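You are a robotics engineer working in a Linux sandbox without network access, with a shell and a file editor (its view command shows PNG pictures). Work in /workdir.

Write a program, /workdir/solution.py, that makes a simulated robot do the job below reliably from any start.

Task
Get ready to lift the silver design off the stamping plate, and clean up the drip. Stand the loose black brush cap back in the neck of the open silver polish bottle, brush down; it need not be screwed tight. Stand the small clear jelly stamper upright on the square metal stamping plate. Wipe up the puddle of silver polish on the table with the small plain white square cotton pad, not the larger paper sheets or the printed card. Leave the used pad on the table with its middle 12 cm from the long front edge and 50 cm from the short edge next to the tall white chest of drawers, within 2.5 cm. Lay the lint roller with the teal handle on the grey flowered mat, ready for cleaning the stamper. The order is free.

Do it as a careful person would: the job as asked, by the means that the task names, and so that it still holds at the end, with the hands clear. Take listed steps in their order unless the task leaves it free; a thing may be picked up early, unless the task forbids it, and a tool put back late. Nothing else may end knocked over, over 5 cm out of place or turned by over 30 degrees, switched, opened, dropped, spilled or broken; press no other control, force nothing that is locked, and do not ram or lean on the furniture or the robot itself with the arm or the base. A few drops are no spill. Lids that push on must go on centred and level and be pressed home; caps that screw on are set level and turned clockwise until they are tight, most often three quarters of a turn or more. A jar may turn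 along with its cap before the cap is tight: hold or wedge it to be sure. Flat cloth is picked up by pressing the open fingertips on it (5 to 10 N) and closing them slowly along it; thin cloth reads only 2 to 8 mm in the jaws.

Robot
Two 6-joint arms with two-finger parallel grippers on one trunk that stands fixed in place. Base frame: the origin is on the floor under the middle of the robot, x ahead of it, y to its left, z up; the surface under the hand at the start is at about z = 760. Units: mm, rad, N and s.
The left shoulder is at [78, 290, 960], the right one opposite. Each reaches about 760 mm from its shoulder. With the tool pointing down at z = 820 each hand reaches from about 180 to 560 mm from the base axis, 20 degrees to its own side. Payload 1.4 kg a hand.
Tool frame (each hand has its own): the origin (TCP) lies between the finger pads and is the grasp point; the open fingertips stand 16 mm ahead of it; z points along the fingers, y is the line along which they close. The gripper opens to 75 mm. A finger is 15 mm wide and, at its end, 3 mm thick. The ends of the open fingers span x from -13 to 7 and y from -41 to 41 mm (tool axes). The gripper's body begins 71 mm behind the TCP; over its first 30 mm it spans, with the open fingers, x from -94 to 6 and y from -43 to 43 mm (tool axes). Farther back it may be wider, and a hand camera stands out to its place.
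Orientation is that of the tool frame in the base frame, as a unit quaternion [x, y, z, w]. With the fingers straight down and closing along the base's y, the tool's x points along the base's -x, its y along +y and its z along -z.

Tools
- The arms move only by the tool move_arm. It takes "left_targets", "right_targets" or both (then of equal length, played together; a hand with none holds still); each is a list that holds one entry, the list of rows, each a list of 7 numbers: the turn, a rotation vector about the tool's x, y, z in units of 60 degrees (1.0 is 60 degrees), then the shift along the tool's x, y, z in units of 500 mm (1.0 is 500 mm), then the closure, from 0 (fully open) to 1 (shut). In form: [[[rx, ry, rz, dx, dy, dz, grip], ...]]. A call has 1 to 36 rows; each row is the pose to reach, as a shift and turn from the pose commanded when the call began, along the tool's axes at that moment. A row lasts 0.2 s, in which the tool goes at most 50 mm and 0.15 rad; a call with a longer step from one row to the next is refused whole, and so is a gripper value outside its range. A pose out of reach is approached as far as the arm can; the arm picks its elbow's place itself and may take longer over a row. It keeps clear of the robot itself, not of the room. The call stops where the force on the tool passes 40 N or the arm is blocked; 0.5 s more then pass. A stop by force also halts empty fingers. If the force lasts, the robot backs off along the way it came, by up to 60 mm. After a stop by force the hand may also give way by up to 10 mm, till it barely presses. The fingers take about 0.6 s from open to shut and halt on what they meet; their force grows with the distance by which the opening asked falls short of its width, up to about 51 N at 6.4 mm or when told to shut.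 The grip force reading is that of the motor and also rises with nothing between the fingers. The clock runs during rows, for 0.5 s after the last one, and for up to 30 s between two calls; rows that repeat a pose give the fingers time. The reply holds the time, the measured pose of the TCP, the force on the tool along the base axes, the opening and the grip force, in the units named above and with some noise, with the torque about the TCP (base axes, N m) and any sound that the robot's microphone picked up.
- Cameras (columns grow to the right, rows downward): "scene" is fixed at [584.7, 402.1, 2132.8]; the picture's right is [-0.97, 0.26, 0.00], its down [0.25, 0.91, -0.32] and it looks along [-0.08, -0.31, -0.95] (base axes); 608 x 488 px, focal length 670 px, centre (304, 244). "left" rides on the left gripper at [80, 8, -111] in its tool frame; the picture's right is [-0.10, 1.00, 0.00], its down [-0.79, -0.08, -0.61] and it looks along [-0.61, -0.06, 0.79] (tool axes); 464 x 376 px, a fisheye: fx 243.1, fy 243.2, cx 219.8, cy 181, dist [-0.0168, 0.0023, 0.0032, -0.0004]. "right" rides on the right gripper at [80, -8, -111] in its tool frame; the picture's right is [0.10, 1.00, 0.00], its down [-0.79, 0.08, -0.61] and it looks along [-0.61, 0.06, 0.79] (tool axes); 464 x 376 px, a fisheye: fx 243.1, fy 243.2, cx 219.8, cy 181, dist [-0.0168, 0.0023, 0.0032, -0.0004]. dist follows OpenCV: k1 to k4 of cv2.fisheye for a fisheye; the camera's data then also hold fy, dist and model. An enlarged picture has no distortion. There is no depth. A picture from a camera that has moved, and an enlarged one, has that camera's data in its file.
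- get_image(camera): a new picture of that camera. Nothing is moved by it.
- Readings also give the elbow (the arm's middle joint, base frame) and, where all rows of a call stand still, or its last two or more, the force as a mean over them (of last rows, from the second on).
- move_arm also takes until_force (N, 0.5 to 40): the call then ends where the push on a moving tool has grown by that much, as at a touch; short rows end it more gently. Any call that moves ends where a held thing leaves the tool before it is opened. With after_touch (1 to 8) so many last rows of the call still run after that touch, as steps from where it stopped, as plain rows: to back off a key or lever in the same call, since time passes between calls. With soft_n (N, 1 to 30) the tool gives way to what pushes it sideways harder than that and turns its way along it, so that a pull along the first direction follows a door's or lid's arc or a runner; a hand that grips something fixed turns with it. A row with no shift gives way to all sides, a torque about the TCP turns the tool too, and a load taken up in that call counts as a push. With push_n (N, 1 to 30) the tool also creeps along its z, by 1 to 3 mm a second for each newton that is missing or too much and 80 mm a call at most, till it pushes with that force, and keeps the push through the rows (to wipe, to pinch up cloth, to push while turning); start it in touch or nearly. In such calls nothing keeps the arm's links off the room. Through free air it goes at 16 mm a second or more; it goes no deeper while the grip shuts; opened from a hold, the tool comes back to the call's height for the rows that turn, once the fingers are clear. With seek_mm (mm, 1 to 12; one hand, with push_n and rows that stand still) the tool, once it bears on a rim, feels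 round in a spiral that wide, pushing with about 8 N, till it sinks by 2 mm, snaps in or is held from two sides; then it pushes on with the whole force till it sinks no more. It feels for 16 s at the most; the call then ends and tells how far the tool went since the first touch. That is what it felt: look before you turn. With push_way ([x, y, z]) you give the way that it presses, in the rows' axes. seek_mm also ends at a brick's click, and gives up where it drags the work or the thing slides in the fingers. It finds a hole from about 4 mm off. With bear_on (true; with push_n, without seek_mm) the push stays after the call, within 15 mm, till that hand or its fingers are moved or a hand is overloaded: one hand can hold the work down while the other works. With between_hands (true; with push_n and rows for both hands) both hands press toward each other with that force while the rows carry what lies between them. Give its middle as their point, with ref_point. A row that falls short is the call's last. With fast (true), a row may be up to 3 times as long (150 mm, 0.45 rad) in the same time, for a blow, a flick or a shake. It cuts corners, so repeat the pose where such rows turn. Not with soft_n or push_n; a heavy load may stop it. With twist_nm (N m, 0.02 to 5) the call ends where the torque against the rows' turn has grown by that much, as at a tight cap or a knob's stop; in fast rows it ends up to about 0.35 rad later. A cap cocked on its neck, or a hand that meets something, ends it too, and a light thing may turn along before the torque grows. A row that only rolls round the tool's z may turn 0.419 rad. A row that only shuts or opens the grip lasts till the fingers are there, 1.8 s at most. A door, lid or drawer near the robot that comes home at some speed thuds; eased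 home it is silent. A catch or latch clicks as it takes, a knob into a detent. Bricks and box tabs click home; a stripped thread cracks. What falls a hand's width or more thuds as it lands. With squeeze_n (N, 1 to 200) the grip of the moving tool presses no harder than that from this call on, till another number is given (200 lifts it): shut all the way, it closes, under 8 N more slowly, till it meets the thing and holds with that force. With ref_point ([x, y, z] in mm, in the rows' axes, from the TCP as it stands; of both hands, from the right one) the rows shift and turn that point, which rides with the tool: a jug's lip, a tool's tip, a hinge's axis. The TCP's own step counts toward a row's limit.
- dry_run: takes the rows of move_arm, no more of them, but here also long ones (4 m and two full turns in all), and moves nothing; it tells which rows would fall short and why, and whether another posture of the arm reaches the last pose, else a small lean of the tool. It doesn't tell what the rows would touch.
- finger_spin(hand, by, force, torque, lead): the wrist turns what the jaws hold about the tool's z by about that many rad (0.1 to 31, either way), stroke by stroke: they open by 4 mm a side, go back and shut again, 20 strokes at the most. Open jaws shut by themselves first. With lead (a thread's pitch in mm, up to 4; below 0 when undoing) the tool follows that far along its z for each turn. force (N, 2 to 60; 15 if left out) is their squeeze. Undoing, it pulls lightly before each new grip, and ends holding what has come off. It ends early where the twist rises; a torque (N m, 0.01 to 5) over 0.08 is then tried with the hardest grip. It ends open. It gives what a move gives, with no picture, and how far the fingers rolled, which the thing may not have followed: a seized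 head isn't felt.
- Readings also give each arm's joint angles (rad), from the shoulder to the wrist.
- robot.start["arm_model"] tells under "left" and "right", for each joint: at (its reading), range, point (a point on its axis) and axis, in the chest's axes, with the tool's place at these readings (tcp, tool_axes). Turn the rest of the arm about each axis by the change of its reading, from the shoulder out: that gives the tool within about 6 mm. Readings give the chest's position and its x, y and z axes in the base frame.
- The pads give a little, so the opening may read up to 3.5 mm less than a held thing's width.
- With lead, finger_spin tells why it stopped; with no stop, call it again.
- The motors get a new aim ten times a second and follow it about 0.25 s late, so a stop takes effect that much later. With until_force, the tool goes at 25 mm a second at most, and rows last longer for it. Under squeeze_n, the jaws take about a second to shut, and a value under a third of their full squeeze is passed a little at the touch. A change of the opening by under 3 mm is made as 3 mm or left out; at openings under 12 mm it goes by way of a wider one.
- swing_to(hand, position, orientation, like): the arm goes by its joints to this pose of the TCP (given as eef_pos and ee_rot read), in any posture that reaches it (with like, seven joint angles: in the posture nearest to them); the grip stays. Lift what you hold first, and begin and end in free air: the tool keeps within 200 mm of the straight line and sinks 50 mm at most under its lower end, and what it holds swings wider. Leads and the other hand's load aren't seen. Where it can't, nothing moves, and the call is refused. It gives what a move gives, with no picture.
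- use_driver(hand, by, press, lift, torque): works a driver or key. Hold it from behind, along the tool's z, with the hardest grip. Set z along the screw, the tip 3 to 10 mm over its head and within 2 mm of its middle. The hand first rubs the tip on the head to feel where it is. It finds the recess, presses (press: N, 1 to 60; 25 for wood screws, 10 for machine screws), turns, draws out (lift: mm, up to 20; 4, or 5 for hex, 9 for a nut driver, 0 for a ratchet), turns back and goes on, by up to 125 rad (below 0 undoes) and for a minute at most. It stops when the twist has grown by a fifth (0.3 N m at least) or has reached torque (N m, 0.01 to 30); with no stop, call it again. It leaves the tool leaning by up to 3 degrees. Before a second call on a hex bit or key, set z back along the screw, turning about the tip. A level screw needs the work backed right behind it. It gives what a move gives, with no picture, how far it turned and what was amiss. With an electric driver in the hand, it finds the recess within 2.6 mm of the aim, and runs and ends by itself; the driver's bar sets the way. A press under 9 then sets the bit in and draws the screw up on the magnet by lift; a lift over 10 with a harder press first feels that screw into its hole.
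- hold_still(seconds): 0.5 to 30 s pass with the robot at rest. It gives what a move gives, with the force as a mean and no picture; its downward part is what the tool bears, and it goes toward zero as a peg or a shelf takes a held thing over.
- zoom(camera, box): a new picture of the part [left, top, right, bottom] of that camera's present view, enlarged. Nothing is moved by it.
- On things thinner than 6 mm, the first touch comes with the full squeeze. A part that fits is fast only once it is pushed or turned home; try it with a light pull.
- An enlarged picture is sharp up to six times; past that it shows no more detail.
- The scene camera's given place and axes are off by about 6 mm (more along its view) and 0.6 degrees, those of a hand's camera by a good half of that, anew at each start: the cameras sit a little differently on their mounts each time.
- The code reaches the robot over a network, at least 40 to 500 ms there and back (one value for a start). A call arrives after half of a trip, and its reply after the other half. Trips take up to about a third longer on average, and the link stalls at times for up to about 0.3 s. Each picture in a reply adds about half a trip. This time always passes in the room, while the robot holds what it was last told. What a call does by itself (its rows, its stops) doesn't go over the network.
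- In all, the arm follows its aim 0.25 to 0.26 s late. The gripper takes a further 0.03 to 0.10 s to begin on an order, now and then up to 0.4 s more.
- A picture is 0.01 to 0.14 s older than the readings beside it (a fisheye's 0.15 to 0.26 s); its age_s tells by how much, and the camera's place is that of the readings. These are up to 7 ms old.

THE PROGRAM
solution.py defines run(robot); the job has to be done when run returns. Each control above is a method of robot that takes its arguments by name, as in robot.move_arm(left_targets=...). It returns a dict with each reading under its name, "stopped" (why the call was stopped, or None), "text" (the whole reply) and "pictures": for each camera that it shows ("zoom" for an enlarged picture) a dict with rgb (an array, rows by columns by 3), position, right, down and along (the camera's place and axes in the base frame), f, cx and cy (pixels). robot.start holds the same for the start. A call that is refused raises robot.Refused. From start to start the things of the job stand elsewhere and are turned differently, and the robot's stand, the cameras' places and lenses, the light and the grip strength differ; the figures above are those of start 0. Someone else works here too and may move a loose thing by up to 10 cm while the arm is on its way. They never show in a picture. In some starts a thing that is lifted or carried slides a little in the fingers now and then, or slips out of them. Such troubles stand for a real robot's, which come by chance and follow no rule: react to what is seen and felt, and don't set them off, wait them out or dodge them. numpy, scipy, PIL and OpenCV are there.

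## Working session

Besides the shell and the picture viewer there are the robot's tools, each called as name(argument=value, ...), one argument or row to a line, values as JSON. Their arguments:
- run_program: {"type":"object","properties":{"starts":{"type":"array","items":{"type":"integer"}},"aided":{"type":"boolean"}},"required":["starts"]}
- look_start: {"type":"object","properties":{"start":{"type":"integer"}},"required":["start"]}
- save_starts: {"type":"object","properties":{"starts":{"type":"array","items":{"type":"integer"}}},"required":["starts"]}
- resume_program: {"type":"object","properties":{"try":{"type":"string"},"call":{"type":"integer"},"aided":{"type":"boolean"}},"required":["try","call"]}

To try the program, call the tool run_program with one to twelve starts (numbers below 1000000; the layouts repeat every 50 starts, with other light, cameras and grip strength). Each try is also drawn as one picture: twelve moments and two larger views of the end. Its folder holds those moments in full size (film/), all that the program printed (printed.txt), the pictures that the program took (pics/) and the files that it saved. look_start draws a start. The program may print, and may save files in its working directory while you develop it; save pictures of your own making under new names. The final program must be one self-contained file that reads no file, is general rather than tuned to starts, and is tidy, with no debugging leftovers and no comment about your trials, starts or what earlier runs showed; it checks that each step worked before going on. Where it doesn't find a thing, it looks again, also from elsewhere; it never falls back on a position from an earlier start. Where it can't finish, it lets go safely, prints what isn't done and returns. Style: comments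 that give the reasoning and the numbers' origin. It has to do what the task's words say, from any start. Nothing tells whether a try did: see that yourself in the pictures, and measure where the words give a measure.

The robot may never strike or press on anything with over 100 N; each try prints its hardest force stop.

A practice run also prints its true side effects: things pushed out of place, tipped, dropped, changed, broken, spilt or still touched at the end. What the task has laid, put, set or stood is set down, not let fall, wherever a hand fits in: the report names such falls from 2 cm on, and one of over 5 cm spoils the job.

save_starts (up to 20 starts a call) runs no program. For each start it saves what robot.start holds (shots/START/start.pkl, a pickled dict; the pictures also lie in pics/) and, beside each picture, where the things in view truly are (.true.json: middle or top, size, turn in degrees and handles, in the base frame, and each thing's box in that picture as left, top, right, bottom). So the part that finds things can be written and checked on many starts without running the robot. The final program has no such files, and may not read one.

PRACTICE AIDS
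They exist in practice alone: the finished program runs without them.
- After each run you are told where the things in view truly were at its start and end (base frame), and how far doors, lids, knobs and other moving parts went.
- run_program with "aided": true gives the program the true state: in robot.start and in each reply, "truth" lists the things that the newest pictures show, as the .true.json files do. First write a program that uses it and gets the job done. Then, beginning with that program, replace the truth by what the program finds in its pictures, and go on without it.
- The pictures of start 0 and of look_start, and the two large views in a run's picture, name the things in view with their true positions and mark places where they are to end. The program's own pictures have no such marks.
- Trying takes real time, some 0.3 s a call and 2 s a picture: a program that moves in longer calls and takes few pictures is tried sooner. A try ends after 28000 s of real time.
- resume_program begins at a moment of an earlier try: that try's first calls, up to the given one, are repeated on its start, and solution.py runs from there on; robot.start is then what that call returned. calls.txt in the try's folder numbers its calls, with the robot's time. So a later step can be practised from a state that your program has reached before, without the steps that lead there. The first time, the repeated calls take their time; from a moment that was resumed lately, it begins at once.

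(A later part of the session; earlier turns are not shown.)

run_program(
  starts=[202,204,206,209,210,213,215,217,218,221,224,225],
)

```text
start 202: the simulator could not run this start; take another

start 204: the program ran to its end; ended at 937 s after 498 calls; force stops 0; side effects: none; picture: runs/072_start204/film.png
truly, at the start (base frame, mm): polish brush cap middle [591.0, -15.0, 770.0], turned 32.0 degrees; silver stamping polish middle [530.0, -147.0, 785.0], turned -17.0 degrees; jelly stamper middle [720.0, 177.0, 784.0], turned 75.0 degrees; penguin stamping plate middle [589.0, 12.0, 762.0], turned 126.0 degrees; cotton pad middle [350.0, -150.0, 761.0], its own corners [[319.0, -127.0, 761.0], [327.0, -181.0, 761.0], [381.0, -173.0, 761.0], [373.0, -119.0, 761.0]], 100% lying open; table front strip top [305.0, 0.0, 760.0], turned -90.0 degrees; lint roller middle [358.0, 186.0, 783.0], turned 73.0 degrees; flowered work mat middle [598.0, 0.0, 761.0], turned -90.0 degrees; sticky roll middle [373.0, 236.0, 783.0], turned to -0.0 degrees (shut 0.0, open 360.0); practice nail on the grey stand middle [483.0, 115.0, 778.0], turned -78.0 degrees; practice nail on the white stand middle [490.0, 170.0, 778.0], turned -95.0 degrees; polish brush cap middle [505.0, -255.0, 798.0], turned -115.0 degrees; blue stamping polish middle [505.0, -255.0, 783.0], turned -115.0 degrees; practice nail on the pink stand middle [500.0, 255.0, 777.0], turned -86.0 degrees; polish brush cap middle [515.0, -315.0, 798.0], turned -101.0 degrees; practice nail on the black stand middle [550.0, 175.0, 778.0], turned -104.0 degrees
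truly, at the end (base frame, mm): polish brush cap middle [530.0, -145.0, 804.0], turned -45.0 degrees; silver stamping polish middle [530.0, -145.0, 785.0], turned -13.0 degrees; jelly stamper middle [587.0, 11.0, 785.0], turned 67.0 degrees; penguin stamping plate middle [589.0, 10.0, 762.0], turned 127.0 degrees; cotton pad middle [303.0, -251.0, 761.0], its own corners [[271.0, -231.0, 761.0], [281.0, -283.0, 761.0], [335.0, -273.0, 761.0], [325.0, -220.0, 761.0]], 100% lying open; table front strip top [305.0, 0.0, 760.0], turned -90.0 degrees; lint roller middle [580.0, 102.0, 784.0], turned 38.0 degrees; flowered work mat middle [598.0, 0.0, 761.0], turned -90.0 degrees
truly, parts that move: sticky roll turns from 0 (shut) to 360 (open) degrees: -0 at the start, -1.8 to -0 on the way, -1.3 at the end; jelly stamper head slides from 0 (shut) to 4 (open) mm: -0 at the start, -0 to -0 on the way, -0 at the end; dispenser lid turns from 0 (shut) to 125 (open) degrees: 0 at the start, 0 to 0 on the way, 0 at the end; dryer fan turns from 0 (shut) to 360 (open) degrees: 0 at the start, 0 to 0 on the way, 0 at the end; dryer power key slides from 0 (shut) to 2 (open) mm: -0 at the start, -0 to -0 on the way, -0 at the end
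All steps are done.

start 206: the simulator could not run this start; take another

start 209: the program ran to its end; ended at 896 s after 505 calls; force stops 0; side effects: none; picture: runs/072_start209/film.png
truly, at the start (base frame, mm): polish brush cap middle [591.0, 36.0, 770.0], turned 32.0 degrees; silver stamping polish middle [497.0, 64.0, 785.0], turned -37.0 degrees; jelly stamper middle [633.0, 139.0, 784.0], turned -161.0 degrees; penguin stamping plate middle [589.0, 62.0, 762.0], turned 127.0 degrees; cotton pad middle [350.0, -100.0, 761.0], its own corners [[319.0, -77.0, 761.0], [327.0, -131.0, 761.0], [381.0, -123.0, 761.0], [373.0, -69.0, 761.0]], 100% lying open; table front strip top [305.0, 50.0, 760.0], turned -90.0 degrees; lint roller middle [338.0, 461.0, 783.0], turned 3.0 degrees; flowered work mat middle [598.0, 50.0, 761.0], turned -90.0 degrees; practice nail on the grey stand middle [483.0, 165.0, 778.0], turned -78.0 degrees; practice nail on the white stand middle [490.0, 220.0, 778.0], turned -95.0 degrees; practice nail on the pink stand middle [500.0, 305.0, 777.0], turned -86.0 degrees; polish brush cap middle [505.0, -205.0, 798.0], turned -115.0 degrees; practice nail on the black stand middle [550.0, 225.0, 778.0], turned -104.0 degrees; blue stamping polish middle [505.0, -205.0, 783.0], turned -115.0 degrees; practice nail on the yellow stand middle [505.0, 365.0, 777.0], turned -68.0 degrees; polish brush cap middle [515.0, -265.0, 798.0], turned -101.0 degrees
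truly, at the end (base frame, mm): polish brush cap middle [497.0, 63.0, 804.0], turned 98.0 degrees; silver stamping polish middle [497.0, 63.0, 785.0], turned -36.0 degrees; jelly stamper middle [587.0, 57.0, 785.0], turned -150.0 degrees; penguin stamping plate middle [589.0, 61.0, 762.0], turned 126.0 degrees; cotton pad middle [303.0, -197.0, 761.0], its own corners [[282.0, -166.0, 761.0], [271.0, -217.0, 761.0], [325.0, -229.0, 761.0], [335.0, -175.0, 761.0]], 100% lying open; table front strip top [305.0, 50.0, 760.0], turned -90.0 degrees; lint roller middle [608.0, 152.0, 784.0], turned 23.0 degrees; flowered work mat middle [599.0, 49.0, 761.0], turned -90.0 degrees
truly, parts that move: sticky roll turns from 0 (shut) to 360 (open) degrees: -0 at the start, -1 to 1.2 on the way, -1 at the end; jelly stamper head slides from 0 (shut) to 4 (open) mm: -0 at the start, -0 to -0 on the way, -0 at the end
Could not stand the stamper on the plate this time: the stamper is not where it was
All steps are done.

start 210: the program ran to its end; ended at 903 s after 421 calls; force stops 0; side effects: none; picture: runs/072_start210/film.png
truly, at the start (base frame, mm): polish brush cap middle [591.0, 85.0, 770.0], turned 32.0 degrees; silver stamping polish middle [543.0, -40.0, 785.0], turned 62.0 degrees; jelly stamper middle [649.0, 183.0, 784.0], turned -82.0 degrees; penguin stamping plate middle [589.0, 112.0, 762.0], turned 126.0 degrees; cotton pad middle [350.0, -50.0, 761.0], its own corners [[319.0, -27.0, 761.0], [327.0, -81.0, 761.0], [381.0, -73.0, 761.0], [373.0, -19.0, 761.0]], 100% lying open; table front strip top [305.0, 100.0, 760.0], turned -90.0 degrees; lint roller middle [240.0, 258.0, 783.0], turned -63.0 degrees; flowered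 work mat middle [598.0, 100.0, 761.0], turned -90.0 degrees; sticky roll middle [263.0, 212.0, 783.0], turned to -0.0 degrees (shut 0.0, open 360.0); practice nail on the grey stand middle [483.0, 215.0, 778.0], turned -78.0 degrees; practice nail on the white stand middle [490.0, 270.0, 778.0], turned -95.0 degrees; polish brush cap middle [505.0, -155.0, 798.0], turned -115.0 degrees; blue stamping polish middle [505.0, -155.0, 783.0], turned -115.0 degrees; polish brush cap middle [515.0, -215.0, 798.0], turned -101.0 degrees; practice nail on the black stand middle [550.0, 275.0, 778.0], turned -104.0 degrees; practice nail on the pink stand middle [500.0, 355.0, 777.0], turned -86.0 degrees
truly, at the end (base frame, mm): polish brush cap middle [544.0, -42.0, 804.0], turned -101.0 degrees; silver stamping polish middle [544.0, -42.0, 785.0], turned 62.0 degrees; jelly stamper middle [588.0, 113.0, 785.0], turned -82.0 degrees; penguin stamping plate middle [589.0, 112.0, 762.0], turned 126.0 degrees; cotton pad middle [304.0, -150.0, 761.0], its own corners [[272.0, -128.0, 761.0], [283.0, -182.0, 761.0], [336.0, -171.0, 761.0], [325.0, -118.0, 761.0]], 100% lying open; table front strip top [305.0, 100.0, 760.0], turned -90.0 degrees; lint roller middle [601.0, 204.0, 784.0], turned 24.0 degrees; flowered work mat middle [598.0, 100.0, 761.0], turned -90.0 degrees
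truly, parts that move: sticky roll turns from 0 (shut) to 360 (open) degrees: -0 at the start, -0 to 1.4 on the way, 1.4 at the end; jelly stamper head slides from 0 (shut) to 4 (open) mm: -0 at the start, -0 to -0 on the way, -0 at the end; dispenser lid turns from 0 (shut) to 125 (open) degrees: 0 at the start, 0 to 0 on the way, 0 at the end
All steps are done.

start 213: the program ran to its end; ended at 724 s after 378 calls; force stops 0; side effects: none; picture: runs/072_start213/film.png
truly, at the start (base frame, mm): polish brush cap middle [591.0, 35.0, 770.0], turned 32.0 degrees; silver stamping polish middle [498.0, -122.0, 785.0], turned -55.0 degrees; jelly stamper middle [663.0, 157.0, 784.0], turned -100.0 degrees; penguin stamping plate middle [589.0, 62.0, 762.0], turned 126.0 degrees; cotton pad middle [350.0, -100.0, 761.0], its own corners [[319.0, -77.0, 761.0], [327.0, -131.0, 761.0], [381.0, -123.0, 761.0], [373.0, -69.0, 761.0]], 100% lying open; table front strip top [305.0, 50.0, 760.0], turned -90.0 degrees; lint roller middle [345.0, 330.0, 783.0], turned -165.0 degrees; flowered work mat middle [598.0, 50.0, 761.0], turned -90.0 degrees; sticky roll middle [295.0, 316.0, 783.0], turned to -0.0 degrees (shut 0.0, open 360.0); polish brush cap middle [505.0, -205.0, 798.0], turned -115.0 degrees; practice nail on the grey stand middle [483.0, 165.0, 778.0], turned -78.0 degrees; polish brush cap middle [515.0, -265.0, 798.0], turned -101.0 degrees; blue stamping polish middle [505.0, -205.0, 783.0], turned -115.0 degrees; practice nail on the white stand middle [490.0, 220.0, 778.0], turned -95.0 degrees; white stamping polish middle [515.0, -265.0, 783.0], turned -101.0 degrees; polish brush cap middle [575.0, -210.0, 798.0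], turned -87.0 degrees
truly, at the end (base frame, mm): polish brush cap middle [495.0, -123.0, 804.0], turned -54.0 degrees; silver stamping polish middle [495.0, -123.0, 785.0], turned -55.0 degrees; jelly stamper middle [584.0, 62.0, 785.0], turned -108.0 degrees; penguin stamping plate middle [585.0, 61.0, 762.0], turned 127.0 degrees; cotton pad middle [297.0, -200.0, 761.0], its own corners [[267.0, -176.0, 761.0], [274.0, -230.0, 761.0], [328.0, -223.0, 761.0], [321.0, -169.0, 761.0]], 100% lying open; table front strip top [305.0, 50.0, 760.0], turned -90.0 degrees; lint roller middle [516.0, 37.0, 784.0], turned -97.0 degrees; flowered work mat middle [594.0, 50.0, 761.0], turned -90.0 degrees
truly, parts that move: sticky roll turns from 0 (shut) to 360 (open) degrees: -0 at the start, -0 to 10 on the way, 4.1 at the end; jelly stamper head slides from 0 (shut) to 4 (open) mm: -0 at the start, -0 to -0 on the way, -0 at the end
Could not lay the lint roller on the mat this time: the left arm was stopped: stopped in row 8 (left hand): the held thing left the tool; the commanded pose is now the measured one
All steps are done.

start 215: the simulator could not run this start; take another

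start 217: the program ran to its end; ended at 837 s after 439 calls; force stops 0; side effects: none; picture: runs/072_start217/film.png
truly, at the start (base frame, mm): polish brush cap middle [541.0, -15.0, 770.0], turned 32.0 degrees; silver stamping polish middle [416.0, 58.0, 785.0], turned 175.0 degrees; jelly stamper middle [608.0, 142.0, 784.0], turned -166.0 degrees; penguin stamping plate middle [539.0, 12.0, 762.0], turned 126.0 degrees; cotton pad middle [300.0, -150.0, 761.0], its own corners [[269.0, -127.0, 761.0], [277.0, -181.0, 761.0], [331.0, -173.0, 761.0], [323.0, -119.0, 761.0]], 100% lying open; table front strip top [255.0, 0.0, 760.0], turned -90.0 degrees; lint roller middle [331.0, 212.0, 783.0], turned 76.0 degrees; flowered work mat middle [548.0, 0.0, 761.0], turned -90.0 degrees; sticky roll middle [343.0, 262.0, 783.0], turned to -0.0 degrees (shut 0.0, open 360.0); practice nail on the grey stand middle [433.0, 115.0, 778.0], turned -78.0 degrees; practice nail on the white stand middle [440.0, 170.0, 778.0], turned -95.0 degrees; practice nail on the pink stand middle [450.0, 255.0, 777.0], turned -86.0 degrees; practice nail on the black stand middle [500.0, 175.0, 778.0], turned -104.0 degrees; polish brush cap middle [455.0, -255.0, 798.0], turned -115.0 degrees; practice nail on the yellow stand middle [455.0, 315.0, 777.0], turned -68.0 degrees; practice nail on the green stand middle [510.0, 255.0, 777.0], turned -77.0 degrees
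truly, at the end (base frame, mm): polish brush cap middle [419.0, 57.0, 804.0], turned 128.0 degrees; silver stamping polish middle [419.0, 57.0, 785.0], turned 175.0 degrees; jelly stamper middle [539.0, 8.0, 785.0], turned 164.0 degrees; penguin stamping plate middle [541.0, 10.0, 762.0], turned 126.0 degrees; cotton pad middle [247.0, -252.0, 761.0], its own corners [[218.0, -227.0, 761.0], [223.0, -282.0, 761.0], [277.0, -277.0, 761.0], [272.0, -222.0, 761.0]], 100% lying open; table front strip top [255.0, 0.0, 760.0], turned -90.0 degrees; lint roller middle [547.0, 100.0, 784.0], turned 37.0 degrees; flowered work mat middle [550.0, -2.0, 761.0], turned -90.0 degrees; polish brush cap middle [470.0, -380.0, 798.0], turned -59.0 degrees; clean-up brush middle [465.0, 423.0, 764.0], turned 3.0 degrees; polish brush cap middle [465.0, -315.0, 798.0], turned -101.0 degrees; gel polish bottle middle [470.0, -380.0, 783.0], turned -59.0 degrees; dotting tool middle [462.0, 381.0, 764.0], turned -4.0 degrees; practice nail on the yellow stand middle [455.0, 315.0, 777.0], turned -68.0 degrees; white stamping polish middle [465.0, -315.0, 783.0], turned -101.0 degrees; polish brush cap middle [455.0, -255.0, 798.0], turned -115.0 degrees
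truly, parts that move: sticky roll turns from 0 (shut) to 360 (open) degrees: -0 at the start, -2.6 to 0.9 on the way, -1.1 at the end; jelly stamper head slides from 0 (shut) to 4 (open) mm: -0 at the start, -0 to -0 on the way, -0 at the end; dryer fan turns from 0 (shut) to 360 (open) degrees: 0 at the start, 0 to 0 on the way, 0 at the end
All steps are done.

start 218: the program ran to its end; ended at 994 s after 558 calls; force stops 0; side effects: none; picture: runs/072_start218/film.png
truly, at the start (base frame, mm): polish brush cap middle [641.0, 35.0, 770.0], turned 32.0 degrees; silver stamping polish middle [548.0, -81.0, 785.0], turned -170.0 degrees; jelly stamper middle [654.0, 142.0, 784.0], turned 58.0 degrees; penguin stamping plate middle [639.0, 62.0, 762.0], turned 126.0 degrees; cotton pad middle [400.0, -100.0, 761.0], its own corners [[369.0, -77.0, 761.0], [377.0, -131.0, 761.0], [431.0, -123.0, 761.0], [423.0, -69.0, 761.0]], 100% lying open; table front strip top [355.0, 50.0, 760.0], turned -90.0 degrees; lint roller middle [422.0, 379.0, 783.0], turned 78.0 degrees; flowered work mat middle [648.0, 50.0, 761.0], turned -90.0 degrees; practice nail on the grey stand middle [533.0, 165.0, 778.0], turned -78.0 degrees; practice nail on the white stand middle [540.0, 220.0, 778.0], turned -95.0 degrees; polish brush cap middle [555.0, -205.0, 798.0], turned -115.0 degrees; practice nail on the pink stand middle [550.0, 305.0, 777.0], turned -86.0 degrees; practice nail on the black stand middle [600.0, 225.0, 778.0], turned -104.0 degrees; sticky roll middle [432.0, 430.0, 783.0], turned to -0.0 degrees (shut 0.0, open 360.0); blue stamping polish middle [555.0, -205.0, 783.0], turned -115.0 degrees; polish brush cap middle [565.0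, -265.0, 798.0], turned -101.0 degrees
truly, at the end (base frame, mm): polish brush cap middle [543.0, -84.0, 804.0], turned -51.0 degrees; silver stamping polish middle [543.0, -84.0, 785.0], turned -176.0 degrees; jelly stamper middle [638.0, 64.0, 785.0], turned 28.0 degrees; penguin stamping plate middle [639.0, 63.0, 762.0], turned 127.0 degrees; cotton pad middle [350.0, -204.0, 761.0], its own corners [[320.0, -181.0, 761.0], [325.0, -233.0, 761.0], [380.0, -229.0, 761.0], [374.0, -174.0, 761.0]], 100% lying open; table front strip top [355.0, 50.0, 760.0], turned -90.0 degrees; lint roller middle [612.0, 138.0, 784.0], turned 45.0 degrees; flowered work mat middle [647.0, 52.0, 761.0], turned -90.0 degrees
truly, parts that move: sticky roll turns from 0 (shut) to 360 (open) degrees: -0 at the start, -10 to -0 on the way, -2 at the end; jelly stamper head slides from 0 (shut) to 4 (open) mm: -0 at the start, -0 to -0 on the way, -0 at the end
All steps are done.

start 221: the program ran to its end; ended at 890 s after 557 calls; force stops 0; side effects: none; picture: runs/072_start221/film.png
truly, at the start (base frame, mm): polish brush cap middle [591.0, 35.0, 770.0], turned 32.0 degrees; silver stamping polish middle [503.0, 38.0, 785.0], turned 134.0 degrees; jelly stamper middle [645.0, 157.0, 784.0], turned -52.0 degrees; penguin stamping plate middle [589.0, 62.0, 762.0], turned 126.0 degrees; cotton pad middle [350.0, -100.0, 761.0], its own corners [[319.0, -77.0, 761.0], [327.0, -131.0, 761.0], [381.0, -123.0, 761.0], [373.0, -69.0, 761.0]], 100% lying open; table front strip top [305.0, 50.0, 760.0], turned -90.0 degrees; lint roller middle [262.0, 261.0, 783.0], turned -50.0 degrees; flowered work mat middle [598.0, 50.0, 761.0], turned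 -90.0 degrees; sticky roll middle [295.0, 222.0, 783.0], turned to -0.0 degrees (shut 0.0, open 360.0); practice nail on the grey stand middle [483.0, 165.0, 778.0], turned -78.0 degrees; practice nail on the white stand middle [490.0, 220.0, 778.0], turned -95.0 degrees; polish brush cap middle [505.0, -205.0, 798.0], turned -115.0 degrees; practice nail on the pink stand middle [500.0, 305.0, 777.0], turned -86.0 degrees; blue stamping polish middle [505.0, -205.0, 783.0], turned -115.0 degrees; practice nail on the black stand middle [550.0, 225.0, 778.0], turned -104.0 degrees; polish brush cap middle [515.0, -265.0, 798.0], turned -101.0 degrees
truly, at the end (base frame, mm): polish brush cap middle [503.0, 37.0, 804.0], turned 107.0 degrees; silver stamping polish middle [503.0, 37.0, 785.0], turned 133.0 degrees; jelly stamper middle [588.0, 62.0, 785.0], turned -52.0 degrees; penguin stamping plate middle [589.0, 62.0, 762.0], turned 126.0 degrees; cotton pad middle [307.0, -202.0, 761.0], its own corners [[275.0, -182.0, 761.0], [286.0, -234.0, 761.0], [340.0, -223.0, 761.0], [328.0, -170.0, 761.0]], 100% lying open; table front strip top [305.0, 50.0, 760.0], turned -90.0 degrees; lint roller middle [599.0, 154.0, 784.0], turned 24.0 degrees; flowered work mat middle [598.0, 50.0, 761.0], turned -90.0 degrees; polish brush cap middle [520.0, -330.0, 798.0], turned -59.0 degrees
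truly, parts that move: sticky roll turns from 0 (shut) to 360 (open) degrees: -0 at the start, -53.3 to 0.3 on the way, -50.4 at the end; jelly stamper head slides from 0 (shut) to 4 (open) mm: -0 at the start, -0 to -0 on the way, -0 at the end
Could not lay the lint roller on the mat this time: the left arm was stopped: stopped in row 6 (left hand): the held thing left the tool; the commanded pose is now the measured one
All steps are done.

start 224: the program ran to its end; ended at 896 s after 416 calls; force stops 0; side effects: none; picture: runs/072_start224/film.png
truly, at the start (base frame, mm): polish brush cap middle [591.0, 86.0, 770.0], turned 32.0 degrees; silver stamping polish middle [493.0, 8.0, 785.0], turned 27.0 degrees; jelly stamper middle [648.0, 195.0, 784.0], turned 144.0 degrees; penguin stamping plate middle [589.0, 112.0, 762.0], turned 127.0 degrees; cotton pad middle [350.0, -50.0, 761.0], its own corners [[319.0, -27.0, 761.0], [327.0, -81.0, 761.0], [381.0, -73.0, 761.0], [373.0, -19.0, 761.0]], 100% lying open; table front strip top [305.0, 100.0, 760.0], turned -90.0 degrees; lint roller middle [279.0, 494.0, 783.0], turned 147.0 degrees; flowered work mat middle [598.0, 100.0, 761.0], turned -90.0 degrees; practice nail on the white stand middle [490.0, 270.0, 778.0], turned -95.0 degrees; practice nail on the grey stand middle [483.0, 215.0, 778.0], turned -78.0 degrees; practice nail on the pink stand middle [500.0, 355.0, 777.0], turned -86.0 degrees; practice nail on the black stand middle [550.0, 275.0, 778.0], turned -104.0 degrees; polish brush cap middle [505.0, -155.0, 798.0], turned -115.0 degrees; practice nail on the yellow stand middle [505.0, 415.0, 777.0], turned -68.0 degrees; practice nail on the green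 stand middle [560.0, 355.0, 777.0], turned -77.0 degrees; blue stamping polish middle [505.0, -155.0, 783.0], turned -115.0 degrees
truly, at the end (base frame, mm): polish brush cap middle [489.0, 7.0, 804.0], turned -102.0 degrees; silver stamping polish middle [489.0, 7.0, 785.0], turned 22.0 degrees; jelly stamper middle [591.0, 112.0, 785.0], turned 144.0 degrees; penguin stamping plate middle [589.0, 112.0, 762.0], turned 126.0 degrees; cotton pad middle [307.0, -147.0, 761.0], its own corners [[276.0, -124.0, 761.0], [285.0, -178.0, 761.0], [338.0, -169.0, 761.0], [330.0, -117.0, 761.0]], 100% lying open; table front strip top [305.0, 100.0, 760.0], turned -90.0 degrees; lint roller middle [547.0, 170.0, 784.0], turned 53.0 degrees; flowered work mat middle [598.0, 100.0, 761.0], turned -90.0 degrees
truly, parts that move: sticky roll turns from 0 (shut) to 360 (open) degrees: -0 at the start, -0 to 6.1 on the way, 1 at the end; jelly stamper head slides from 0 (shut) to 4 (open) mm: -0 at the start, -0 to -0 on the way, -0 at the end
All steps are done.

start 225: the program ran to its end; ended at 760 s after 423 calls; force stops 0; side effects: none; picture: runs/072_start225/film.png
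truly, at the start (base frame, mm): polish brush cap middle [591.0, -15.0, 770.0], turned 32.0 degrees; silver stamping polish middle [549.0, -90.0, 785.0], turned -42.0 degrees; jelly stamper middle [528.0, 65.0, 784.0], turned -178.0 degrees; penguin stamping plate middle [589.0, 12.0, 762.0], turned 126.0 degrees; cotton pad middle [350.0, -150.0, 761.0], its own corners [[319.0, -127.0, 761.0], [327.0, -181.0, 761.0], [381.0, -173.0, 761.0], [373.0, -119.0, 761.0]], 100% lying open; table front strip top [305.0, 0.0, 760.0], turned -90.0 degrees; lint roller middle [404.0, 277.0, 783.0], turned 77.0 degrees; flowered work mat middle [598.0, 0.0, 761.0], turned -90.0 degrees; polish brush cap middle [505.0, -255.0, 798.0], turned -115.0 degrees; practice nail on the grey stand middle [483.0, 115.0, 778.0], turned -78.0 degrees; blue stamping polish middle [505.0, -255.0, 783.0], turned -115.0 degrees; jelly stamper head middle [528.0, 65.0, 813.0], slid to -0.0 (shut 0.0, open 4.0); polish brush cap middle [515.0, -315.0, 798.0], turned -101.0 degrees; practice nail on the white stand middle [490.0, 170.0, 778.0], turned -95.0 degrees; sticky roll middle [415.0, 328.0, 783.0], turned to -0.0 degrees (shut 0.0, open 360.0); white stamping polish middle [515.0, -315.0, 783.0], turned -101.0 degrees
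truly, at the end (base frame, mm): polish brush cap middle [549.0, -91.0, 804.0], turned -53.0 degrees; silver stamping polish middle [549.0, -91.0, 785.0], turned -41.0 degrees; jelly stamper middle [590.0, 11.0, 785.0], turned -170.0 degrees; penguin stamping plate middle [589.0, 12.0, 762.0], turned 127.0 degrees; cotton pad middle [301.0, -253.0, 761.0], its own corners [[291.0, -216.0, 761.0], [264.0, -264.0, 761.0], [312.0, -290.0, 761.0], [339.0, -242.0, 761.0]], 100% lying open; table front strip top [305.0, 0.0, 760.0], turned -90.0 degrees; lint roller middle [564.0, 95.0, 784.0], turned 45.0 degrees; flowered work mat middle [598.0, 0.0, 761.0], turned -90.0 degrees
truly, parts that move: jelly stamper head slides from 0 (shut) to 4 (open) mm: -0 at the start, -0 to -0 on the way, -0 at the end; sticky roll turns from 0 (shut) to 360 (open) degrees: -0 at the start, -3.5 to -0 on the way, -3.3 at the end; dispenser lid turns from 0 (shut) to 125 (open) degrees: 0 at the start, 0 to 0 on the way, 0 at the end
All steps are done.
```

```bash
cd /workdir && python t121.py 072_start204 072_start209 072_start210 072_start213 072_start217 072_start218 072_start221 072_start224 072_start225 && python -c "
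from PIL import Image;print(Image.open('v/b.png').size)"
```

```text
(1552, 1605)
```

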